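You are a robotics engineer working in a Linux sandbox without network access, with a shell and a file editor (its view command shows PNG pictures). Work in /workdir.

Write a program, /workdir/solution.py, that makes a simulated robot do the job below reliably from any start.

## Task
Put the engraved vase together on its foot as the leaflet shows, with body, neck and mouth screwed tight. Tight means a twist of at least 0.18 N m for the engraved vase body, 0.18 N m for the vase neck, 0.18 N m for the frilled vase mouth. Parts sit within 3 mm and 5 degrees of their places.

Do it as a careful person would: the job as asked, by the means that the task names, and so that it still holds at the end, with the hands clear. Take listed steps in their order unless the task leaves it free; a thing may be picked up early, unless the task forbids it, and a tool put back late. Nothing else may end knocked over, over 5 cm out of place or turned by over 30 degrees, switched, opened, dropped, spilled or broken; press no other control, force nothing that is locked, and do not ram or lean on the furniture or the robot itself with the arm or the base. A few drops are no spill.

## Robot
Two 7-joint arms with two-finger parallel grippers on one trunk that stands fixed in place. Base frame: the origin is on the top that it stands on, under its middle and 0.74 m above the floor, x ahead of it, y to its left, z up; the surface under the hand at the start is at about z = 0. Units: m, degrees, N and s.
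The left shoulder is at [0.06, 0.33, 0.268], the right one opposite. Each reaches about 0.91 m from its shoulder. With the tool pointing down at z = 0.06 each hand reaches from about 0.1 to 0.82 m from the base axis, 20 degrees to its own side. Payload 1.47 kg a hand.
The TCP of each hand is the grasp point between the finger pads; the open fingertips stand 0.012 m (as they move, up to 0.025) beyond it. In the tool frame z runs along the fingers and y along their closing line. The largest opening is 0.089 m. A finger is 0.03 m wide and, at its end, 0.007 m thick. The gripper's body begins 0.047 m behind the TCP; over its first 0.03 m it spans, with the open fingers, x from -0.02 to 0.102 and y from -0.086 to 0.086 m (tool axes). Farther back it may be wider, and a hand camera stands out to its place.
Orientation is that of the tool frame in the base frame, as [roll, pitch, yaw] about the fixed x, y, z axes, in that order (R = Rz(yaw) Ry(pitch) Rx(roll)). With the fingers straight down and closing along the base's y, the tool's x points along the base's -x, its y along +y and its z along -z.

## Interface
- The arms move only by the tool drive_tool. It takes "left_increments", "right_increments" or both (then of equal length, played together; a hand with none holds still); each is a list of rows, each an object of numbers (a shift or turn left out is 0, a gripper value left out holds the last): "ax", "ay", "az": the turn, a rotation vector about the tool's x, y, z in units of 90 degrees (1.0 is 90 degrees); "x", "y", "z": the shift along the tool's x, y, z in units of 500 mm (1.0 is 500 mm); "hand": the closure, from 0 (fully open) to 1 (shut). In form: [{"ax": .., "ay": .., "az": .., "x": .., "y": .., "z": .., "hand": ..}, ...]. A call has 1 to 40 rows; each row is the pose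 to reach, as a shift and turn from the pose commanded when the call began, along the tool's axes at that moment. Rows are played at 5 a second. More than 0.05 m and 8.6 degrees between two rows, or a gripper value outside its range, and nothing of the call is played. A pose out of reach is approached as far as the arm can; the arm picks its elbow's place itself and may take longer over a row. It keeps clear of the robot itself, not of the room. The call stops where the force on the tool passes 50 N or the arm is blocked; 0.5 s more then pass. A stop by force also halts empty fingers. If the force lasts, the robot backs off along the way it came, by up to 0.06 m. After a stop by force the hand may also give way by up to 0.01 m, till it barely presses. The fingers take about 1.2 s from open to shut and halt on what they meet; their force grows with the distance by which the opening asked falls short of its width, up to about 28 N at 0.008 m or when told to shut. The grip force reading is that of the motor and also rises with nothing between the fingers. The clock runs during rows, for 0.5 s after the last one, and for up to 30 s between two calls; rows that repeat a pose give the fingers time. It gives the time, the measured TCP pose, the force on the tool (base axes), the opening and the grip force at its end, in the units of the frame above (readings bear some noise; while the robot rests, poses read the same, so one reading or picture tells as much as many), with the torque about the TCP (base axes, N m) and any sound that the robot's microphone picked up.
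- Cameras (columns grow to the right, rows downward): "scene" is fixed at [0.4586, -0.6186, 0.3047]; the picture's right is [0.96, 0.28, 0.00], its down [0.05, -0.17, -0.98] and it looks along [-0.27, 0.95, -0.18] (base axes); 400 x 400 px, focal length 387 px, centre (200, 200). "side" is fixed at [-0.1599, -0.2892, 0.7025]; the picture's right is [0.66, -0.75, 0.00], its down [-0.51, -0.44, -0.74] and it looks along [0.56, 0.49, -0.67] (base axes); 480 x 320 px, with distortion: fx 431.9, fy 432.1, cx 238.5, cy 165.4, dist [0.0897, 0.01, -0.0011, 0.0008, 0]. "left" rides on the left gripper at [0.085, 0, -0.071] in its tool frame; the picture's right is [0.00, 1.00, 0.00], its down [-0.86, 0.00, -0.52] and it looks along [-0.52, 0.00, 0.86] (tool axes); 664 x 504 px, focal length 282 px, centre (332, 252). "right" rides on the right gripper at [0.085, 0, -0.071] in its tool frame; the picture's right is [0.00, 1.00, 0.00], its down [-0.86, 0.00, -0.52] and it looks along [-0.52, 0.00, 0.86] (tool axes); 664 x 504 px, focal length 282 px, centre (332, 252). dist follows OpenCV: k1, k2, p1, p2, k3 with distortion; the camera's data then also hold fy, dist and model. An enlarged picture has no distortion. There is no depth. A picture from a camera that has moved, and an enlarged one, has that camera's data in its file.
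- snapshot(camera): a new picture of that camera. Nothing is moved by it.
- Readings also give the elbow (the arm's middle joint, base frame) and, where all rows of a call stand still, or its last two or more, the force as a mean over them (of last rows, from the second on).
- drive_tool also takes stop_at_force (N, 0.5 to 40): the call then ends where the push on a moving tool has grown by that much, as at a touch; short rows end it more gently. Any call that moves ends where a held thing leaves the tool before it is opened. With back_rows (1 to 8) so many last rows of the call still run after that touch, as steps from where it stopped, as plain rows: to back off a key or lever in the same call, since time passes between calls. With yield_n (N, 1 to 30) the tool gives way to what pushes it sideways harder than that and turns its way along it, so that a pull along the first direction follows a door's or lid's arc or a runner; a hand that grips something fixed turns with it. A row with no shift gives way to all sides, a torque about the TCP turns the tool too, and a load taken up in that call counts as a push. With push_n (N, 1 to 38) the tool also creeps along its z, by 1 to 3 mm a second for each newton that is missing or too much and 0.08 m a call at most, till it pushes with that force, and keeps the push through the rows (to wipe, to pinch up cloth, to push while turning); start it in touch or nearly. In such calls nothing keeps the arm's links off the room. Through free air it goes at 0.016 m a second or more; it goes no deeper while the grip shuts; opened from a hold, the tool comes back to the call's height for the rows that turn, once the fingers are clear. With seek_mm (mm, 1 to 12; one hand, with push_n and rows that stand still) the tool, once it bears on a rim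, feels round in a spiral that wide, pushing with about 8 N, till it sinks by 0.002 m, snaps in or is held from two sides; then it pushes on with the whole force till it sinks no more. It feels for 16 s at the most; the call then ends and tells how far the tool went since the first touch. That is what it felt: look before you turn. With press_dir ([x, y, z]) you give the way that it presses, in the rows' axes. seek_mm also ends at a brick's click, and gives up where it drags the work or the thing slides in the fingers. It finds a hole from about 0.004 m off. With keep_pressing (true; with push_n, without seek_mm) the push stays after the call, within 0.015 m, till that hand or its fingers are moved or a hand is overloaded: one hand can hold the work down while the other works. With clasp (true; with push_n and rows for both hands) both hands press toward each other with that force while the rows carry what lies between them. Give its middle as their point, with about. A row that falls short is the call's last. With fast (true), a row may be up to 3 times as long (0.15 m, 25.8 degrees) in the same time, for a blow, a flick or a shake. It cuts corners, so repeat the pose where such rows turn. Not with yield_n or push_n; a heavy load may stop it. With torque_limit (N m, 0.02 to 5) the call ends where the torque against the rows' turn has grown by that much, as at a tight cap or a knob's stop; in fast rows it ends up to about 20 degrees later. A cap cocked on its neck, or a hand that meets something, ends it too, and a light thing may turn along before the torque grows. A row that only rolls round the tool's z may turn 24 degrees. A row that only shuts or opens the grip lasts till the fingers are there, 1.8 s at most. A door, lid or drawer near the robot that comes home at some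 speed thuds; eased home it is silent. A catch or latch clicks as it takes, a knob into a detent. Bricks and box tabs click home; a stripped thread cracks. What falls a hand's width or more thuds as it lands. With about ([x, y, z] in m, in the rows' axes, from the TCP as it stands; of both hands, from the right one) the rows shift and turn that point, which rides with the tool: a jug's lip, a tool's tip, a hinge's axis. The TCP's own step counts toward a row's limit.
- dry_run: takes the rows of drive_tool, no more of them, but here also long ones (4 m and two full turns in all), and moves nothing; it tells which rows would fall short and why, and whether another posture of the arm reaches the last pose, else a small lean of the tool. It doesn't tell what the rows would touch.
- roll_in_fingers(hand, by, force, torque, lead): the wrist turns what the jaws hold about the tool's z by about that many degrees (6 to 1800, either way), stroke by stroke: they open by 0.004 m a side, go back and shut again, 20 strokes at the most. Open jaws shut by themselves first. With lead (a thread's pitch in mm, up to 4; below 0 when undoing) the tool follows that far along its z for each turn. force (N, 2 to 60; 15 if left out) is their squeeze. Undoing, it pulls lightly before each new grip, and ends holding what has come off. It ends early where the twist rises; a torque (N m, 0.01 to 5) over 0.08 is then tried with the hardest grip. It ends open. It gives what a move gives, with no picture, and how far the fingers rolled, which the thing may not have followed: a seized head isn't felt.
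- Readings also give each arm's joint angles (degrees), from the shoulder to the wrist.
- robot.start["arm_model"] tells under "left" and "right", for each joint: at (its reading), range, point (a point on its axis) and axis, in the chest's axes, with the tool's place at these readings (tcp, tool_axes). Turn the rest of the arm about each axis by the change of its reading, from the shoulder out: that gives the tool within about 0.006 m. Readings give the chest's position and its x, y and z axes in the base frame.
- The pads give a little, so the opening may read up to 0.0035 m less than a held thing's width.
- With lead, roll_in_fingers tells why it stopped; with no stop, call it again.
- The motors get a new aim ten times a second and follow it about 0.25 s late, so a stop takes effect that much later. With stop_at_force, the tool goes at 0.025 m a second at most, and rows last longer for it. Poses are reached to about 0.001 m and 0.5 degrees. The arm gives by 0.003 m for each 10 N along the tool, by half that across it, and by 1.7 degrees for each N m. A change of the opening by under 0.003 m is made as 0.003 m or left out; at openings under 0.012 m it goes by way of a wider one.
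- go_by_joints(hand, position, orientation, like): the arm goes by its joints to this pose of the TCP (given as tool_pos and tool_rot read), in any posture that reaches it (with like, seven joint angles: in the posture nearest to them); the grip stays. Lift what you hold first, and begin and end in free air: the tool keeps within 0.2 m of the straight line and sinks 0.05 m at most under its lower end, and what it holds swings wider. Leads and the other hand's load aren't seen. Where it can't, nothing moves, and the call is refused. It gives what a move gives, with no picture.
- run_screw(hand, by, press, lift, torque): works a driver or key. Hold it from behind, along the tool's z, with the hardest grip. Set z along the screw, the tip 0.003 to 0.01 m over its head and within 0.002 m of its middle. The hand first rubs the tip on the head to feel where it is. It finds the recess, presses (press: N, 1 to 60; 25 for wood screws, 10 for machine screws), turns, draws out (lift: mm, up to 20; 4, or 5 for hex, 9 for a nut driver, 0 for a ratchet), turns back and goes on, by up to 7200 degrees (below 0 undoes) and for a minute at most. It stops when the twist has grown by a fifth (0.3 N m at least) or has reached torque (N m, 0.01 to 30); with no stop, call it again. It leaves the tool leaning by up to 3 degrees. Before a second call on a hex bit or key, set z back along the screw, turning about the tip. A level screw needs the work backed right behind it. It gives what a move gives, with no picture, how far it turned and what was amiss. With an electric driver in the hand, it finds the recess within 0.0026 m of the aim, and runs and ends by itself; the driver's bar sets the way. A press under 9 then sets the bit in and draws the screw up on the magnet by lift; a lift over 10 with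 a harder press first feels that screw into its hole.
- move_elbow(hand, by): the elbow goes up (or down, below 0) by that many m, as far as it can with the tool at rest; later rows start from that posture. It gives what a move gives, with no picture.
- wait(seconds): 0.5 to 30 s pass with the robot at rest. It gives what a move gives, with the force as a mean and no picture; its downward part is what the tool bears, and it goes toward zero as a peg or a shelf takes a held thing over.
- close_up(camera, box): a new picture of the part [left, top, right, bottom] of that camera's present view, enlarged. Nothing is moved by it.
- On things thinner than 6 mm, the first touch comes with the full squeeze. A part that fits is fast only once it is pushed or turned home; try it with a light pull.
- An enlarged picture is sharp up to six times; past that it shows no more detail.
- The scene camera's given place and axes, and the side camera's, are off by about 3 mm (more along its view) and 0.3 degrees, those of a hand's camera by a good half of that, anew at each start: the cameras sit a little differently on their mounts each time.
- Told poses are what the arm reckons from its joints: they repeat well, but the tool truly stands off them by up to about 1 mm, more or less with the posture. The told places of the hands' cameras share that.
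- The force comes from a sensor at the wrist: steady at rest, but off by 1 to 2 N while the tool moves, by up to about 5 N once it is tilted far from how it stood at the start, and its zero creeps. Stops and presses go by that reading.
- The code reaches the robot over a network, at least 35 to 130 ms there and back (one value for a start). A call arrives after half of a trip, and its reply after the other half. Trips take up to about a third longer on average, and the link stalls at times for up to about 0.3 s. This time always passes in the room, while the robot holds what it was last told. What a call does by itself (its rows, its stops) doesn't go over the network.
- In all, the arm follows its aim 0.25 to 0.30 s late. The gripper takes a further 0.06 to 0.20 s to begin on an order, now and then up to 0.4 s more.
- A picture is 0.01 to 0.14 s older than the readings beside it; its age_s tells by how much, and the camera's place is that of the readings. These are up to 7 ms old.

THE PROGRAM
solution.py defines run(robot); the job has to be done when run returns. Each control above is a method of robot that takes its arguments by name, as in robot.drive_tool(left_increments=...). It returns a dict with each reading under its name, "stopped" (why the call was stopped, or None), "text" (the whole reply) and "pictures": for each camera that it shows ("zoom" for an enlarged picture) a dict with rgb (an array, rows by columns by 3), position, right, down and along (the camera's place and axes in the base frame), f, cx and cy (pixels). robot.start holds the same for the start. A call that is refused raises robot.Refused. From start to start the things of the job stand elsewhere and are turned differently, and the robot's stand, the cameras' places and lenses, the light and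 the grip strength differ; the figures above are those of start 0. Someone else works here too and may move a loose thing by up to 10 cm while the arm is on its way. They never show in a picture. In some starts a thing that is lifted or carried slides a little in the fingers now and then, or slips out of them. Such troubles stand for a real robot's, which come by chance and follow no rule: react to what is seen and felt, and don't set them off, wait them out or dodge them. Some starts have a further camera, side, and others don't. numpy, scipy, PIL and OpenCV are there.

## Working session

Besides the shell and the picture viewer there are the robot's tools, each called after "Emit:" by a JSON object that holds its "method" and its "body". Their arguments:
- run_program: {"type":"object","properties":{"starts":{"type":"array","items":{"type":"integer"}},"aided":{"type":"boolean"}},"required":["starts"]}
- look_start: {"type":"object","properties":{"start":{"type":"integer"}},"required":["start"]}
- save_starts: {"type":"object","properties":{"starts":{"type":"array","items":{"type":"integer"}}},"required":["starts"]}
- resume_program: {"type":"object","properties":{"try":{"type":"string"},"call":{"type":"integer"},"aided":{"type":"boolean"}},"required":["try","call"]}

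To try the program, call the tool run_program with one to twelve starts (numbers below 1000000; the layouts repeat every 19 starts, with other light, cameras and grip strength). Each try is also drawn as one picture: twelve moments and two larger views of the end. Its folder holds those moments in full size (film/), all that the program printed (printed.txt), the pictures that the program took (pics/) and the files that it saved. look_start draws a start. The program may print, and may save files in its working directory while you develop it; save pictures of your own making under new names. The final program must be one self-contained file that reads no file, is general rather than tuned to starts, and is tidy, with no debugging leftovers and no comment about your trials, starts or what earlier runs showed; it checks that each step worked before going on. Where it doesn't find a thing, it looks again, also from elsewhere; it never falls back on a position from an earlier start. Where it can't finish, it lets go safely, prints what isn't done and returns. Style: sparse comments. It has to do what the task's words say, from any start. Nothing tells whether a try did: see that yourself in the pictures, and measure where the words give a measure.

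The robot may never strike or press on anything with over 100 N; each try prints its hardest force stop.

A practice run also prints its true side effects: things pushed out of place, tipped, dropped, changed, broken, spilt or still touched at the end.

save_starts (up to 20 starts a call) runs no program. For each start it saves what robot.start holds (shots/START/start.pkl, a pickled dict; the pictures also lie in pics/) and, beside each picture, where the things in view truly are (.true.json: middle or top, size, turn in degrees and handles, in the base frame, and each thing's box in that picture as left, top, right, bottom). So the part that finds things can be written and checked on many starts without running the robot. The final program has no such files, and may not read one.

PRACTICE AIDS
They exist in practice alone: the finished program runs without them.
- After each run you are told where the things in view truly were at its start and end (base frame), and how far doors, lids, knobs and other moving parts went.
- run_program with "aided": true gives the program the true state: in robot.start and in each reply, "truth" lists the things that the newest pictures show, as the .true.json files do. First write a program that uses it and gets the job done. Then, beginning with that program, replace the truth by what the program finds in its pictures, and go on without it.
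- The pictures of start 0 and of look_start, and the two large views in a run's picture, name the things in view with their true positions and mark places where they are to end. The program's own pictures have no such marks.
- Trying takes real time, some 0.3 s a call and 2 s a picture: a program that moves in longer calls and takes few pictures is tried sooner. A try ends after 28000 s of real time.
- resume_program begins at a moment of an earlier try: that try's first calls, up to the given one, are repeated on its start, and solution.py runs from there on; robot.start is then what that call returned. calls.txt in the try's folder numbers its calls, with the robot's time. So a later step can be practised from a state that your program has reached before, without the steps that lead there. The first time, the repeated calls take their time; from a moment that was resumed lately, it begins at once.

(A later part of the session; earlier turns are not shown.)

View /workdir/v/a.png

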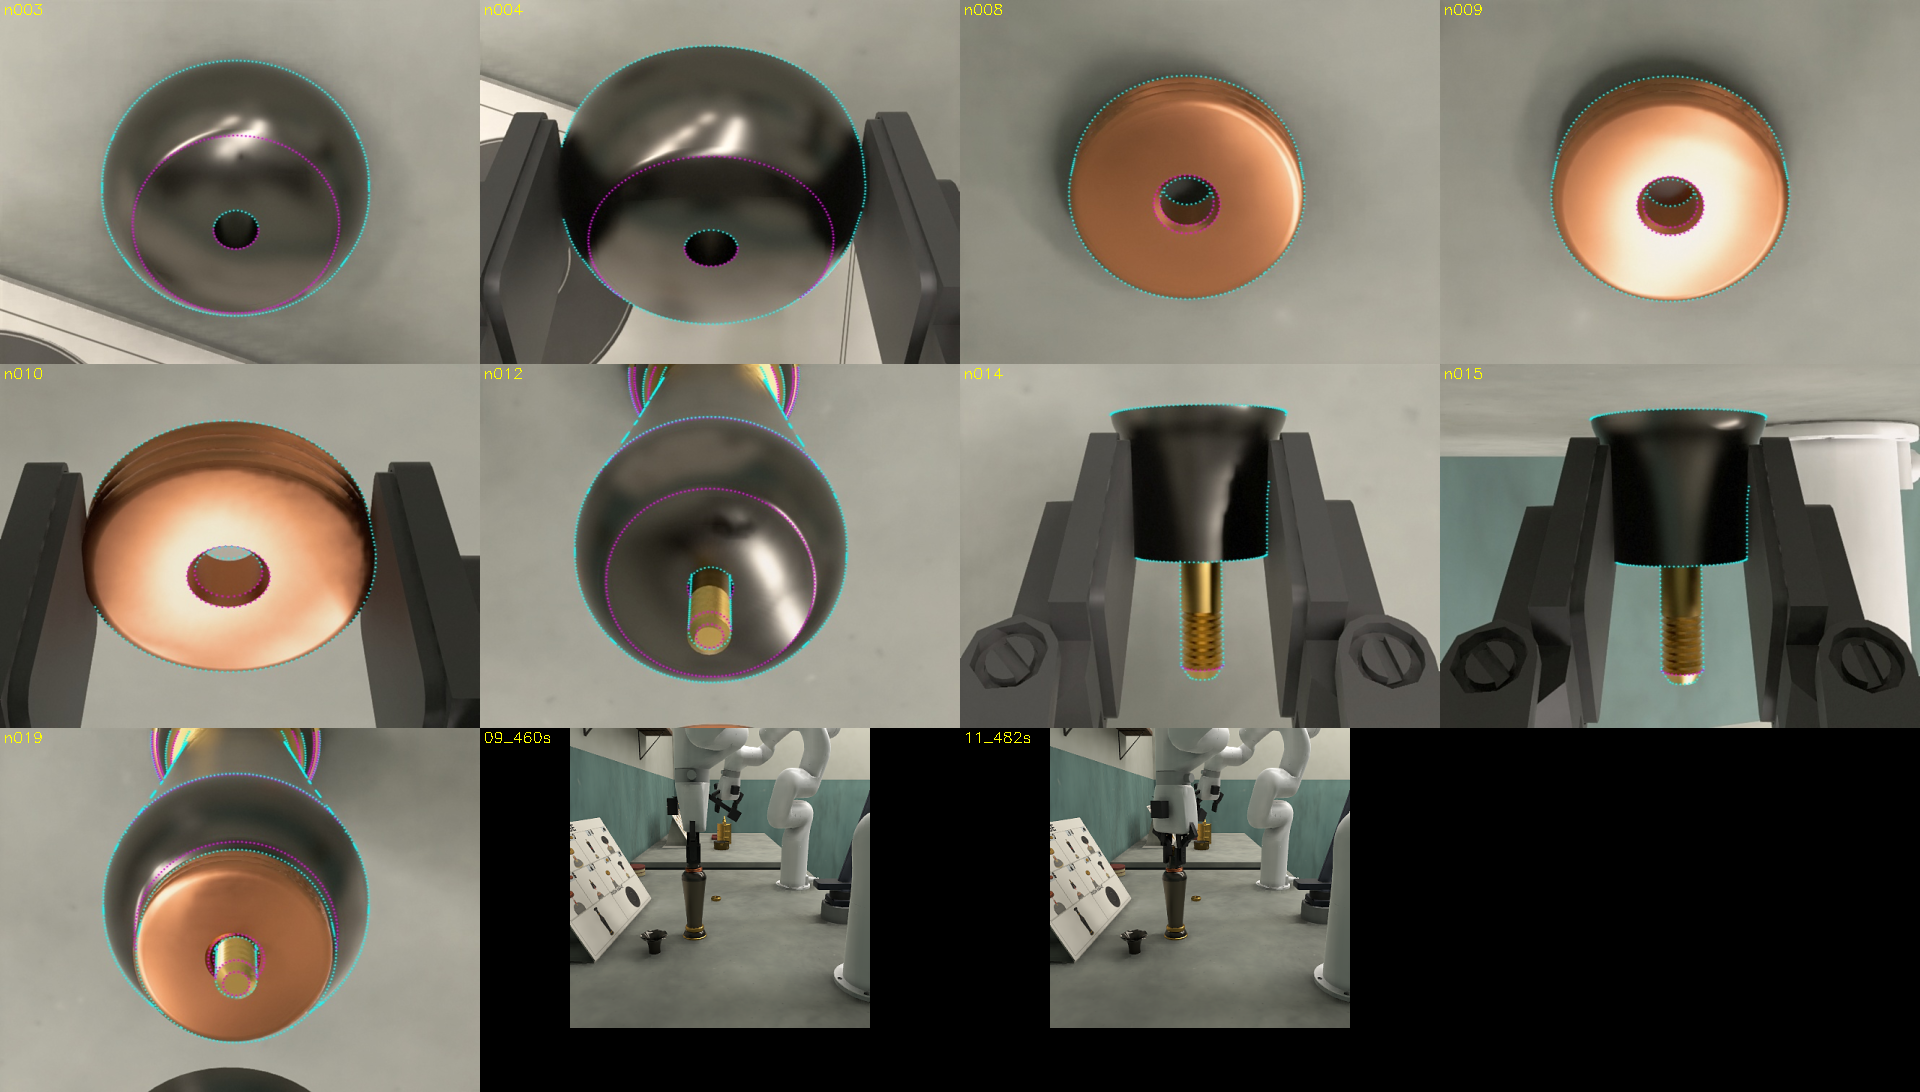

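```bash
cd /workdir && wc -l src/*.py dev/*.py && cat src/a_geom.py src/b_parts.py
```

```text
   69 src/a_geom.py
  172 src/b_parts.py
  112 src/c_kin.py
  251 src/d_arm.py
  211 src/e_view.py
   62 src/f_eye.py
  154 src/g_find.py
  147 src/h_hand.py
   43 src/i_build.py
    9 dev/data.py
   36 dev/e1.py
   42 dev/e2.py
  116 dev/e3.py
   16 dev/e4.py
   11 dev/e5.py
   28 dev/e6.py
   15 dev/help.py
   67 dev/mech.py
   38 dev/util.py
 1599 total
import cv2
import numpy as np
from scipy import ndimage
from scipy.optimize import least_squares
from scipy.spatial.transform import Rotation

UP = np.array([0.0, 0.0, 1.0])
FULL = 0.0888
HANDS = ("left", "right")
OTHER = {"left": "right", "right": "left"}
AREA = np.array([(-0.02, -0.46), (0.64, 0.68)])
LEAFLET_HALF = 0.21


# ---------------------------------------------------------------- geometry

def unit(v):
    v = np.asarray(v, float)
    return v / np.maximum(np.linalg.norm(v, axis=-1, keepdims=True), 1e-12)


def length(v):
    return float(np.linalg.norm(v))


def angle(a, b):
    return float(np.degrees(np.arccos(np.clip(unit(a) @ unit(b), -1, 1))))


def heading(degrees):
    return np.array([np.cos(np.radians(degrees)), np.sin(np.radians(degrees)), 0.0])


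def bearing(v):
    return float(np.degrees(np.arctan2(v[1], v[0])))


def turn(axis, degrees):
    return Rotation.from_rotvec(unit(axis) * np.radians(degrees)).as_matrix()


def align(a, b):
    """The smallest rotation that takes direction a to b."""
    axis = np.cross(a, b)
    return turn(axis if length(axis) > 1e-9 else frame(a)[:, 0], angle(a, b))


def frame(z, x=None):
    z = unit(z)
    x = np.eye(3)[np.argmin(np.abs(z))] if x is None else np.asarray(x, float)
    x = unit(x - z * (x @ z))
    return np.column_stack([x, np.cross(z, x), z])


def downward(yaw, tilt=0.0):
    """Tool pointing down, its camera looking towards yaw; tilt swings the fingers that way too."""
    R = frame(-UP, -heading(yaw))
    return turn(R[:, 1], -tilt) @ R


def fingertip(width):
    """How far the fingertips stand beyond the TCP at an opening."""
    return float(np.sqrt(0.055 ** 2 - (0.0355 - (FULL - width) / 2) ** 2) - 0.030)


def segment_distance(points, a, b):
    ab = b - a
    t = np.clip((points - a) @ ab / max(ab @ ab, 1e-12), 0, 1)
    return np.linalg.norm(points - a - t[..., None] * ab, axis=-1)


# ---------------------------------------------------------------- parts

class Pose:
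    """The middle of a part's underside and the direction of its axis."""

    def __init__(self, p, axis=UP):
        self.p, self.axis = np.array(p, float), unit(axis)

    def at(self, height):
        return self.p + height * self.axis

    def into(self, p, R):
        return Pose(R.T @ (self.p - p), R.T @ self.axis)

    def out_of(self, p, R):
        return Pose(p + R @ self.p, R @ self.axis)


class Part:
    """A turned part, given by its section: (radius, height) in mm, outwards from the underside."""

    CELL, BELOW = 0.00025, 200

    def __init__(self, name, section):
        self.name = name
        self.section = np.array(section, float) / 1000
        self.radius, self.height = self.section.max(0)
        run = unit(np.roll(self.section, -1, 0) - self.section)
        self.normals = np.c_[run[:, 1], -run[:, 0]]
        before = np.roll(run, 1, 0)
        self.bends = np.degrees(np.arctan2(before[:, 0] * run[:, 1] - before[:, 1] * run[:, 0], (before * run).sum(1)))
        solid = np.zeros((int(self.height / self.CELL) + 2 * self.BELOW, 320), np.uint8)
        cv2.fillPoly(solid, [np.round(16 * (self.section / self.CELL + [0, self.BELOW])).astype(np.int32)], 1, shift=4)
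        self.field = (ndimage.distance_transform_edt(solid == 0) - ndimage.distance_transform_edt(solid)) * self.CELL

    def distance(self, points, pose):
        d = points - pose.p
        z = d @ pose.axis
        row, col = z / self.CELL + self.BELOW, np.sqrt(np.maximum((d * d).sum(-1) - z * z, 0)) / self.CELL
        i, j = np.clip(row, 0, len(self.field) - 1), np.minimum(col, self.field.shape[1] - 1)
        near, beyond = self.field[np.round(i).astype(int), np.round(j).astype(int)], np.hypot(row - i, col - j)
        return near + 0.9 * beyond * self.CELL

    def balls(self, pose):
        """Balls (x, y, z, radius) that about cover the part."""
        balls = []
        for z in np.linspace(0.004, self.height - 0.004, 1 + int(np.ceil((self.height - 0.008) / 0.025))):
            r = max(0.004, self.radius_at(z) - 0.004)
            rim = frame(pose.axis) @ np.array([heading(a) for a in range(0, 360, 45)]).T
            balls += [(*point, 0.005) for point in pose.at(z) + r * rim.T]
        return np.array(balls)

    def radius_at(self, z):
        row = self.field[int(round(np.clip(z, 0.0005, self.height - 0.0005) / self.CELL)) + self.BELOW]
        return np.nonzero(row < 0)[0].max() * self.CELL

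    def rims(self, pose):
        """Points on the circles of the section's corners."""
        spokes = np.array([heading(a) for a in range(0, 360, 30)]) @ frame(pose.axis).T
        return np.concatenate([pose.at(z) + r * spokes for r, z in self.section])

    def rest_tilt(self, pose):
        return min(RESTS[self], key=lambda tilt: abs(tilt - angle(pose.axis, UP)))

    def rest_height(self, tilt):
        return float((self.section @ [np.sin(np.radians(tilt)), -np.cos(np.radians(tilt))]).max())

    def at_rest(self, spot, tilt=0.0, yaw=0.0):
        """The pose on the table with the middle over a spot."""
        axis = np.cos(np.radians(tilt)) * UP + np.sin(np.radians(tilt)) * heading(yaw)
        return Pose(np.r_[(spot - axis * self.height / 2)[:2], self.rest_height(tilt)], axis)

    def hides(self, pose, points, eye):
        """Which points lie behind this part as seen from eye."""
        rays = unit(eye - points)
        reach = np.hypot(self.radius, self.height / 2)
        middle = ((pose.at(self.height / 2) - points) * rays).sum(1)
        steps = middle[:, None] + np.arange(-reach, reach, 0.001)
        inside = self.distance(points[:, None] + steps[..., None] * rays[:, None], pose) < -1.1 * self.CELL
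        return (inside & (steps > 0.001)).any(1)

    def edges(self, pose, eye, spacing):
        """Points and tangents of the creases and the outline that face eye, and which are outline."""
        R = frame(pose.axis, eye - pose.p + 1e-9)
        far, _, high = R.T @ (eye - pose.p)
        points, tangents, outline = [], [], []
        for i, (r, z) in enumerate(self.section):
            normal, last = self.normals[i], self.normals[i - 1]
            if r > 0.001:
                count = max(12, int(2 * np.pi * r / spacing))
                a = (np.arange(count) + 0.5) * 2 * np.pi / count
                front, behind = (n[0] * (far * np.cos(a) - r) + n[1] * (high - z) > 0 for n in (normal, last))
                rim = (front != behind) & (self.bends[i] > 0)
                keep = rim | (front & behind & (abs(self.bends[i]) > 35))
                a = a[keep]
                points.append(np.c_[r * np.cos(a), r * np.sin(a), np.full(len(a), z)])
                tangents.append(np.c_[-np.sin(a), np.cos(a), 0 * a])
                outline.append(rim[keep])
            step = self.section[(i + 1) % len(self.section)] - (r, z)
            graze = (normal[0] * r + normal[1] * (z - high)) / (normal[0] * far + 1e-12)
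            count = int(round(length(step) / spacing))
            if normal[0] > 0.05 and abs(graze) < 1 and count:
                along = (r, z) + ((np.arange(count) + 0.5) / count)[:, None] * step
                for side in (-1, 1):
                    out = np.array([[graze, side * np.sqrt(1 - graze ** 2), 0], UP])
                    points.append(along @ out)
                    tangents.append(np.tile(unit(step) @ out, (count, 1)))
                    outline.append(np.ones(count, bool))
        return pose.p + np.concatenate(points) @ R.T, np.concatenate(tangents) @ R.T, np.concatenate(outline)


class Stack(Part):
    """The vase as far as it is built."""

    def __init__(self, parts):
        self.name, self.parts = "vase", parts
        self.section = np.concatenate([part.section + (0, SEAT[part]) for part in parts])
        self.radius, self.height = self.section.max(0)
        self.field = np.full((int(self.height / self.CELL) + 2 * self.BELOW + 1, 320), 0.05)
        for part in parts:
            rows = self.field[int(SEAT[part] / self.CELL):][:len(part.field)]
            np.minimum(rows, part.field, out=rows)

    def edges(self, pose, eye, spacing):
        each = [part.edges(Pose(pose.at(SEAT[part]), pose.axis), eye, spacing) for part in self.parts]
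        return tuple(np.concatenate(arrays) for arrays in zip(*each))


SECTIONS = {
    "vase foot": [
        (0, 0), (27.5, 0), (28.7, 0.7), (29.1, 2.2), (28.7, 3.7), (27.1, 4.5), (26.35, 8.1), (24.55, 12.2),
        (21.35, 16.1), (7.95, 16.1), (7.95, 36), (6.5, 38), (0, 38)],
    "wide bead ring": [
        (9.55, 0), (20.85, 0), (22.5, 2.4), (23, 5.5), (22.5, 8.6), (20.85, 11), (9.55, 11), (8.55, 10), (8.55, 1)],
    "engraved vase body": [
        (9.35, 0), (17.9, 0), (18.1, 13), (20.5, 38), (23.45, 70), (28.7, 116.9), (26.7, 116.9), (20, 60),
        (3.95, 60), (3.95, 154), (2.5, 156), (0, 156), (0, 12), (8.35, 12), (8.35, 1.1)],
    "vase shoulder": [
        (5.6, 0), (23.6, 0), (25.6, 2.8), (25.6, 5.5), (28.9, 5.5), (29.1, 9.1), (28.5, 13.65), (26.25, 18.6),
        (23.6, 22.15), (20.9, 24.8), (4.55, 24.8), (4.55, 1.1)],
    "reeded bead ring": [
        (5.55, 0), (18.1, 0), (19.5, 0.85), (19.9, 1.65), (19.9, 7.85), (19.5, 8.65), (18.1, 9.5), (5.55, 9.5),
        (4.55, 8.5), (4.55, 1)],
    "vase neck": [
        (5.35, 0), (17.45, 0), (15.9, 4.2), (14.3, 9.15), (13.15, 16.2), (12.75, 27), (3.97, 27), (3.97, 47),
        (2.5, 49), (0, 49), (0, 10), (4.3, 10), (4.3, 1.05)],
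    "small bead ring": [
        (5.55, 0), (14.35, 0), (16.05, 2.6), (16.5, 5.5), (16.05, 8.4), (14.35, 11), (5.55, 11), (4.55, 10), (4.55, 1)],
    "frilled vase mouth": [
        (5.35, 0), (12.55, 0), (12.15, 9.6), (13.5, 19.9), (15.8, 26.7), (18.85, 31.75), (23.55, 36.1), (29.2, 39),
        (29.1, 40), (22.8, 37.4), (18.2, 32.9), (14.7, 27.7), (12.3, 18.9), (0, 18.9), (0, 12), (4.3, 12), (4.3, 1.05)],
}
PARTS = [Part(name, section) for name, section in SECTIONS.items()]
FOOT, WIDE, BODY, SHOULDER, REEDED, NECK, SMALL, MOUTH = PARTS

# Height of each part's underside in the finished vase, and of the stud's tip that it goes onto.
SEAT = dict(zip(PARTS, np.cumsum([0, 16.1, 11, 111.4, 24.8, 9.5, 27, 11]) / 1000))
CARRIER = {WIDE: FOOT, BODY: FOOT, SHOULDER: BODY, REEDED: BODY, NECK: BODY, SMALL: NECK, MOUTH: NECK}
TIP = {part: SEAT[carrier] + carrier.height for part, carrier in CARRIER.items()}
BUILT = {part: Stack(PARTS[:i + 1]) if i else FOOT for i, part in enumerate(PARTS)}
PITCH = {BODY: 0.0015, NECK: 0.00125, MOUTH: 0.00125}
# Taken from above: the fingertips' height over the part's underside, and its width there.
TOP_GRIP = {FOOT: (0.020, 0.0159), WIDE: (0.002, 0.046), BODY: (0.097, 0.0574), SHOULDER: (0.0065, 0.0582),
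            REEDED: (0.002, 0.0398), NECK: (0.014, 0.0267), SMALL: (0.0022, 0.033), MOUTH: (0.026, 0.0584)}
# The tilts at which a part can rest on the table.
RESTS = {**dict.fromkeys([*PARTS, *BUILT.values()], (0,)), BODY: (0, 84.7), SHOULDER: (0, 180), NECK: (0, 99.9), MOUTH: (0, 66.9, 180)}
# Taken at a slant: the heights at which the pads may bear, and how deep between them that spot may lie.
HOLDS = {FOOT: ((0.026,), 0.006), WIDE: ((0.0055,), 0.004), BODY: ((0.06, 0.07), 0.014), SHOULDER: ((0.0095,), 0.007),
         REEDED: ((0.005,), 0.004), NECK: ((0.015, 0.017, 0.019, 0.021), 0.008), SMALL: ((0.0055,), 0.004),
         MOUTH: ((0.039,), 0.012)}
```

```bash
cd /workdir && cat src/c_kin.py src/d_arm.py
```

```text
# ---------------------------------------------------------------- kinematics

def hand_balls(width):
    """Balls (x, y, z, radius) in the tool frame that cover the gripper at an opening."""
    tip = fingertip(width)
    balls = []
    for side in (-1, 1):
        for x in (-0.011, 0.0, 0.011):
            balls += [(x, side * (width / 2 + 0.004), tip - dz, 0.005) for dz in (0.004, 0.016, 0.030)]
        balls += [(0, side * (width / 2 + 0.009), tip - dz, 0.009) for dz in (0.016, 0.030)]
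        balls += [(0, side * (width / 2 + 0.012), tip - 0.045, 0.013),
                  (0, side * (width / 2 + 0.030), tip - 0.072, 0.016),
                  (0, side * 0.028, -0.070, 0.029), (0, side * 0.02, -0.115, 0.037)]
    balls += [(0, 0, -0.070, 0.027), (0, 0, -0.160, 0.045), (-0.042, 0, -0.100, 0.028),
              (0.085, 0, -0.077, 0.022), (0.055, 0, -0.100, 0.013)]
    return np.array(balls)


HAND_HULL = np.array([(0, -0.04, -0.005, 0.03), (0, 0.04, -0.005, 0.03), (0, -0.04, -0.06, 0.045), (0, 0.04, -0.06, 0.045),
                      (0, 0, -0.11, 0.07), (0, 0, -0.16, 0.045), (0.075, 0, -0.085, 0.035)])


class Chain:
    """One arm's joints, for batches of postures (radians)."""

    def __init__(self, model, chest):
        self.zero = np.radians(model["at"])
        self.limits = np.radians(model["range"])
        self.points = np.array(model["point"]) + chest
        self.axes = unit(model["axis"])
        self.tcp = np.array(model["tcp"]) + chest
        self.tool = Rotation.from_matrix(np.array(model["tool_axes"]).T).as_matrix()
        self.shoulder = self.points[0]
        self.sense = float(np.sign(self.axes[0, 2]))
        self.roll_sense = float(np.sign(self.axes[6] @ self.tool[:, 2]))
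        self.skew = np.array([np.cross(np.eye(3), a) for a in self.axes])

    def forward(self, q):
        q = np.atleast_2d(q)
        R, t = np.tile(np.eye(3), (len(q), 1, 1)), np.zeros((len(q), 3))
        points, axes = [], []
        for i, K in enumerate(self.skew):
            points.append(R @ self.points[i] + t)
            axes.append(R @ self.axes[i])
            a = (q[:, i] - self.zero[i])[:, None, None]
            R = R @ (np.eye(3) + np.sin(a) * K + (1 - np.cos(a)) * (K @ K))
            t = points[-1] - R @ self.points[i]
        return R @ self.tcp + t, R @ self.tool, np.stack(points, 1), np.stack(axes, 1)

    def jacobian(self, q):
        p, R, points, axes = self.forward(q)
        J = np.concatenate([np.cross(axes, p[:, None] - points), 0.3 * axes], 2)
        return p, R, J.transpose(0, 2, 1)

    def solve(self, p, R, q, rounds=30):
        """The postures next to q that reach the poses, and which of them do."""
        q = np.array(np.atleast_2d(q))
        for _ in range(rounds):
            at, turned, J = self.jacobian(q)
            twist = Rotation.from_matrix(R @ turned.transpose(0, 2, 1)).as_rotvec()
            error = np.concatenate([p - at, 0.3 * twist], 1)
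            miss = np.linalg.norm(error, axis=1)
            if miss.max() < 2e-5:
                break
            damping = (1e-5 + 0.02 * miss ** 2)[:, None, None] * np.eye(6)
            step = (J.transpose(0, 2, 1) @ np.linalg.solve(J @ J.transpose(0, 2, 1) + damping,
                                                           error[..., None]))[..., 0]
            q += step / np.maximum(1, np.abs(step).max(1, keepdims=True) / 0.5)
            q = np.clip(q, self.limits[:, 0] + 0.02, self.limits[:, 1] - 0.02)
        return q, miss < 3e-4

    def seeds(self, p, R):
        """Plain elbow-up postures to start the search for a pose from."""
        wrist = p - 0.25 * R[:, 2] - self.shoulder
        swing = np.arctan2(wrist[1], wrist[0])
        out = []
        for elbow in (0.0, -0.6, 0.6, -1.2, 1.2):
            q = np.array([self.sense * swing - 0.7 * elbow, -0.1, elbow, 2.2, 0.0, 1.0, 0.0])
            if np.hypot(*wrist[:2]) < 0.25:
                q[1] = -0.7
            spin = np.arange(-2.5, 2.6, 0.5)
            options = np.array([np.r_[q[:4], roll, bend, last] for roll in (-1.2, 0.0, 1.2)
                                for bend in (0.4, 1.0, 1.6) for last in spin])
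            fit = np.einsum("nij,ij->n", self.forward(options)[1], R) - 0.2 * np.abs(options[:, 4])
            out.append(options[np.argmax(fit)])
        return np.array(out)

    def room(self, q):
        """Angle left to the nearest joint limit."""
        return np.minimum(q - self.limits[:, 0], self.limits[:, 1] - q).min(-1)

    def strain(self, q):
        """How awkward the postures are."""
        q = np.atleast_2d(q)
        spare = np.minimum(q - self.limits[:, 0], self.limits[:, 1] - q)
        least = np.linalg.svd(self.jacobian(q)[2], compute_uv=False)[:, -1]
        return (6 * (np.maximum(0, 0.5 - spare) ** 2).sum(1) + 0.25 * q[:, 2] ** 2 + 0.1 * q[:, 4] ** 2
                + 0.02 * q[:, 6] ** 2 + 20 * np.maximum(0, 0.1 - least))

    def balls(self, q, tool_balls):
        """Centres (posture, ball, 3) and radii: upper arm 0-3, forearm 4-8, wrist 9-11, then the hand."""
        p, R, points, axes = self.forward(q)
        shoulder, upper, elbow, wrist = points[:, 1], points[:, 2], points[:, 3], points[:, 4]
        fore = unit(axes[:, 4] * np.einsum("ni,ni->n", axes[:, 4], wrist - elbow)[:, None])
        centres = [shoulder + t * (upper - shoulder) for t in (0.0, 0.33, 0.66)] + [elbow]
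        centres += [wrist - d * fore for d in (0.30, 0.23, 0.16, 0.08, 0.0)]
        centres += [points[:, 6] - d * R[:, :, 2] for d in (0.10, 0.055)] + [(wrist + points[:, 6]) / 2]
        radii = [0.085, 0.075, 0.065, 0.09, 0.075, 0.055, 0.06, 0.07, 0.075, 0.052, 0.047, 0.055]
        hand = p[:, None] + np.einsum("nij,bj->nbi", R, tool_balls[:, :3])
        return np.concatenate([np.stack(centres, 1), hand], 1), np.r_[radii, tool_balls[:, 3]]


# ---------------------------------------------------------------- room and arms

class Trouble(Exception):
    """A step that did not work out."""


class NoWay(Trouble):
    """A move that was not begun."""


class Room:
    """What the arms have to keep clear of."""

    STAND = [((0, 0, 0), (0, 0, 0.05), 0.058), ((0.05, 0, 0.098), (-0.11, 0, 0.098), 0.032),
             ((-0.01, 0, 0.1), (-0.17, 0, 0.75), 0.028)]

    def __init__(self):
        self.poses = {}
        self.posts = []
        self.leaflet = (np.array([0.48, 0.1, 0.0]), heading(0), 0.5)

    def leaflet_distance(self, points):
        edge, back, half = self.leaflet
        d = points - edge
        slope = 0.85 * (d @ back) - 0.52 * d[..., 2]
        out = np.stack([-slope, np.abs(d @ np.cross(UP, back)) - half, d[..., 2] - 0.27, -(d @ back)], -1)
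        return np.maximum(out.max(-1), np.linalg.norm(np.maximum(out[..., :3], 0), axis=-1) * 0.8 + np.minimum(out.max(-1), 0))

    def distance(self, points, skip=()):
        """Distance to everything but the table and the arms."""
        d = np.minimum(self.leaflet_distance(points), 0.76 - points[..., 0])
        for a, b, r in self.STAND + self.posts:
            d = np.minimum(d, segment_distance(points, np.array(a, float), np.array(b, float)) - r)
        for part, pose in self.poses.items():
            if part not in skip:
                d = np.minimum(d, part.distance(points, pose))
        return d


class Arm:
    def __init__(self, cell, name):
        self.cell, self.name = cell, name
        start = cell.robot.start
        self.chain = Chain(start["arm_model"][name], np.array(start["chest position"]))
        self.base = self.chain.shoulder * [1, 1, 0]
        self.park = np.radians([55 * np.sign(self.base[1]) * self.chain.sense, -20, 0, 135, 0, 50, 0])
        self.held = self.in_hand = self.held_width = None
        self.eye = Eye(self)

    def read(self, key):
        return self.cell.state[f"{self.name}_{key}"]

    @property
    def other(self):
        return self.cell.arms[OTHER[self.name]]

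    @property
    def q(self):
        return np.radians(self.read("joint angles"))

    @property
    def p(self):
        return np.array(self.read("tool_pos"))

    @property
    def R(self):
        return Rotation.from_euler("xyz", self.read("tool_rot"), degrees=True).as_matrix()

    @property
    def width(self):
        return self.read("grip_width")

    def tool_balls(self, width=None):
        balls = hand_balls(self.width if width is None else width)
        return np.vstack([balls, self.held.balls(self.in_hand)]) if self.held else balls

    def clearance(self, q, tool=None, skip=(), table=True, parked=False):
        """The least gap, for each posture, to the room, the other arm and the arm itself."""
        centres, radii = self.chain.balls(q, self.tool_balls() if tool is None else tool)
        gap = self.cell.room.distance(centres, skip) - radii
        gap = np.minimum(gap, centres[..., 2] - radii + (0 if table else 0.03) * (radii < 0.01))
        for arm, first, radius in ((self, 7, 0.046), (self.other, 0, 0.048)):
            part = centres[:, first:]
            column = np.minimum(segment_distance(part, arm.base, arm.base + 0.25 * UP) - radius,
                                np.hypot(np.maximum(np.linalg.norm(part[..., :2] - arm.base[:2], axis=-1) - 0.064, 0),
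                                         np.maximum(part[..., 2] - 0.012, 0)))
            gap[:, first:] = np.minimum(gap[:, first:], column - radii[first:])
        gap = gap.min(1)
        for near, far, slack in ((slice(0, 3), slice(9, None), 0.03), (slice(4, 8), slice(12, None), 0.025)):
            apart = np.linalg.norm(centres[:, near, None] - centres[:, None, far], axis=-1)
            gap = np.minimum(gap, (apart - radii[near, None] - radii[far]).min((1, 2)) + slack)
        theirs, their_radii = self.other.chain.balls(self.other.park if parked else self.other.q, HAND_HULL)
        apart = np.linalg.norm(centres[:, :, None] - theirs[0], axis=-1)
        return np.minimum(gap, (apart - radii[:, None] - their_radii).min((1, 2)))

    def plan(self, targets, back=0.0, tool=None, skip=(), least=0.003):
        """Ways to reach targets (p, R, cost) from back (m) along the tool: (cost, index, posture there), best first."""
        tool = self.tool_balls() if tool is None else tool
        index = [i for i, (p, R, _) in enumerate(targets) if length(p - self.chain.shoulder) < 0.95
                 and (self.cell.room.distance(p + tool[:, :3] @ R.T, skip) - tool[:, 3]).min() > least]
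        if not index:
            return []
        seeds = [self.chain.seeds(*targets[i][:2]) for i in index]
        index = np.repeat(index, len(seeds[0]))
        p, R, cost = (np.array([targets[i][k] for i in index], float) for k in range(3))
        q, ok = self.chain.solve(p, R, np.concatenate(seeds))
        if not ok.any():
            return []
        index, p, R, cost, q = (v[ok] for v in (index, p, R, cost, q))
        trail, ok = self.track(q, [(p - d * R[:, :, 2], R) for d in np.linspace(0, back, 1 + int(np.ceil(back / 0.035)))])
        gap = np.min([self.clearance(q, tool, skip, table=False, parked=True) for q in trail.transpose(1, 0, 2)], 0)
        cost += np.maximum(self.chain.strain(trail[:, 0]), self.chain.strain(trail[:, -1]))
        cost += 150 * np.maximum(0, 0.015 - gap)
        return [(cost[k], index[k], trail[k, -1]) for k in np.argsort(cost) if ok[k] and gap[k] > least]

    def take_up(self, ways):
        """Travels to the first of the planned ways that it can get to, and gives its index."""
        ways = sorted(ways, key=lambda way: way[0] + 0.05 * length(way[2] - self.q))
        trouble = Trouble(f"out of the {self.name} arm's reach")
        for _, index, q in ways[:6]:
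            try:
                self.travel(q)
                return index
            except NoWay as error:
                trouble = error
        raise trouble

    def reach(self, targets, **options):
        return self.take_up(self.plan(targets, **options))

    def track(self, q, poses):
        """Follows poses from the postures q, as drive_tool would. Gives all postures met and who got through."""
        trail, alive = [], np.ones(len(q), bool)
        for p, R in poses:
            moved, ok = self.chain.solve(p, R, q, 10)
            alive &= ok & (np.abs(moved - q).max(1) < 0.6) & (self.chain.room(moved) > 0.04)
            q = moved
            trail.append(q)
        return np.stack(trail, 1), alive

    def route(self, goal):
        """Joint-space corners of a clear way to the goal."""
        start = self.q
        ends = self.clearance(np.array([start, goal]))

        def clear(a, b):
            qs = np.linspace(a, b, 2 + int(np.abs(b - a).max() / 0.04))
            need = np.minimum(0.03, np.minimum(ends[0] - 0.002 + 0.04 * np.abs(qs - start).max(1),
                                               ends[1] - 0.002 + 0.04 * np.abs(qs - goal).max(1)))
            return bool((self.clearance(qs) >= need).all())

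        if clear(start, goal):
            return [goal]
        random = np.random.default_rng(int(1000 * self.cell.state["time"]))
        trees = [[[start]], [[goal]]]
        for i in range(600):
            mine, theirs = trees[i % 2], trees[1 - i % 2]
            aim = start + random.random() * (goal - start) + random.normal(0, 0.2 + i / 600, 7)
            aim = np.clip(aim, self.chain.limits[:, 0] + 0.06, self.chain.limits[:, 1] - 0.06)
            branch = min(mine, key=lambda b: length(b[-1] - aim))
            aim = branch[-1] + (aim - branch[-1]) * min(1, 0.9 / length(aim - branch[-1]))
            if not clear(branch[-1], aim):
                continue
            mine.append(branch + [aim])
            facing = min(theirs, key=lambda b: length(b[-1] - aim))
            if clear(aim, facing[-1]):
                way = (mine[-1] + facing[::-1])[::1 if i % 2 == 0 else -1]
                corners, k = [], 0
                while k < len(way) - 1:
                    k = next(j for j in range(len(way) - 1, k, -1) if j == k + 1 or clear(way[k], way[j]))
                    corners.append(way[k])
                return corners
        raise NoWay(f"no clear way for the {self.name} arm")

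    def travel(self, goal):
        """Goes by the joints to a posture, in legs short enough to be run as planned."""
        for corner in self.route(goal):
            start = self.q
            for legs in range(1, 9):
                p = self.chain.forward(np.linspace(start, corner, 6 * legs + 1))[0]
                runs = [p[6 * i:6 * i + 7] for i in range(legs)]
                if all(segment_distance(run, run[0], run[-1]).max() < 0.07
                       and run[:, 2].min() > min(run[0, 2], run[-1, 2]) - 0.02 for run in runs):
                    break
            for q in np.linspace(start, corner, legs + 1)[1:]:
                if np.abs(q - self.q).max() < 0.002:
                    continue
                p, R = (v[0] for v in self.chain.forward(q)[:2])
                self.cell.call("go_by_joints", hand=self.name, position=p.tolist(), like=np.degrees(q).tolist(),
                               orientation=Rotation.from_matrix(R).as_euler("xyz", degrees=True).tolist())
                if length(self.p - p) > 0.01:
                    raise Trouble(f"the {self.name} arm stopped on its way: {self.cell.state['stopped']}")

    def rows(self, shift, spin=(0, 0, 0), step=0.03, swing=7.0, width=None):
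        """Rows for a straight shift (m) and turn (degrees) in the tool's axes."""
        n = int(np.clip(np.ceil(max(length(shift) / step, length(spin) / swing)), 1, 40))
        move = np.r_[np.asarray(shift) / 0.5, np.asarray(spin) / 90]
        rows = [dict(zip(("x", "y", "z", "ax", "ay", "az"), (move * (i + 1) / n).tolist())) for i in range(n)]
        if width is not None:
            for row in rows:
                row["hand"] = float(np.clip(1 - width / FULL, 0, 1))
        return rows

    def drive(self, rows, **options):
        return self.cell.call("drive_tool", **{f"{self.name}_increments": rows}, **options)

    def line(self, p, R=None, step=0.03, width=None, **options):
        spin = np.zeros(3) if R is None else Rotation.from_matrix(self.R.T @ R).as_rotvec(degrees=True)
        return self.drive(self.rows(self.R.T @ (p - self.p), spin, step, width=width), **options)

    def spin_left(self, way):
        """Degrees that the wrist can still roll about the tool's z, forwards (way 1) or backwards (-1)."""
        return 150 - way * self.chain.roll_sense * np.degrees(self.q[6])

    def roll(self, degrees, swing=20.0, **options):
        return self.drive(self.rows((0, 0, 0), (0, 0, degrees), swing=swing), **options)

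    def jaws(self, width):
        self.drive(self.rows((0, 0, 0), width=width))
        return self.width


class Cell:
    """The robot, its latest readings and what is known of the room."""

    def __init__(self, robot):
        self.robot, self.state = robot, dict(robot.start)
        self.room = Room()
        self.arms = {name: Arm(self, name) for name in HANDS}

    def use(self, name):
        """Gives an arm, with the other one out of its way."""
        arm = self.arms[name]
        if np.abs(arm.other.q - arm.other.park).max() > 0.2:
            arm.other.travel(arm.other.park)
        return arm

    def call(self, control, **arguments):
        try:
            reply = getattr(self.robot, control)(**arguments)
        except self.robot.Refused as refusal:
            raise NoWay(f"{control} was refused: {refusal}") from None
        self.state.update(reply)
        for arm in self.arms.values():
            if arm.held and (arm.width < arm.held_width - 0.005 or "left the tool" in (reply["stopped"] or "")):
                part, arm.held = arm.held, None
                self.room.poses[part] = part.at_rest(arm.in_hand.out_of(arm.p, arm.R).p)
                raise Trouble(f"the {part.name} slipped out of the fingers")
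        return reply
```

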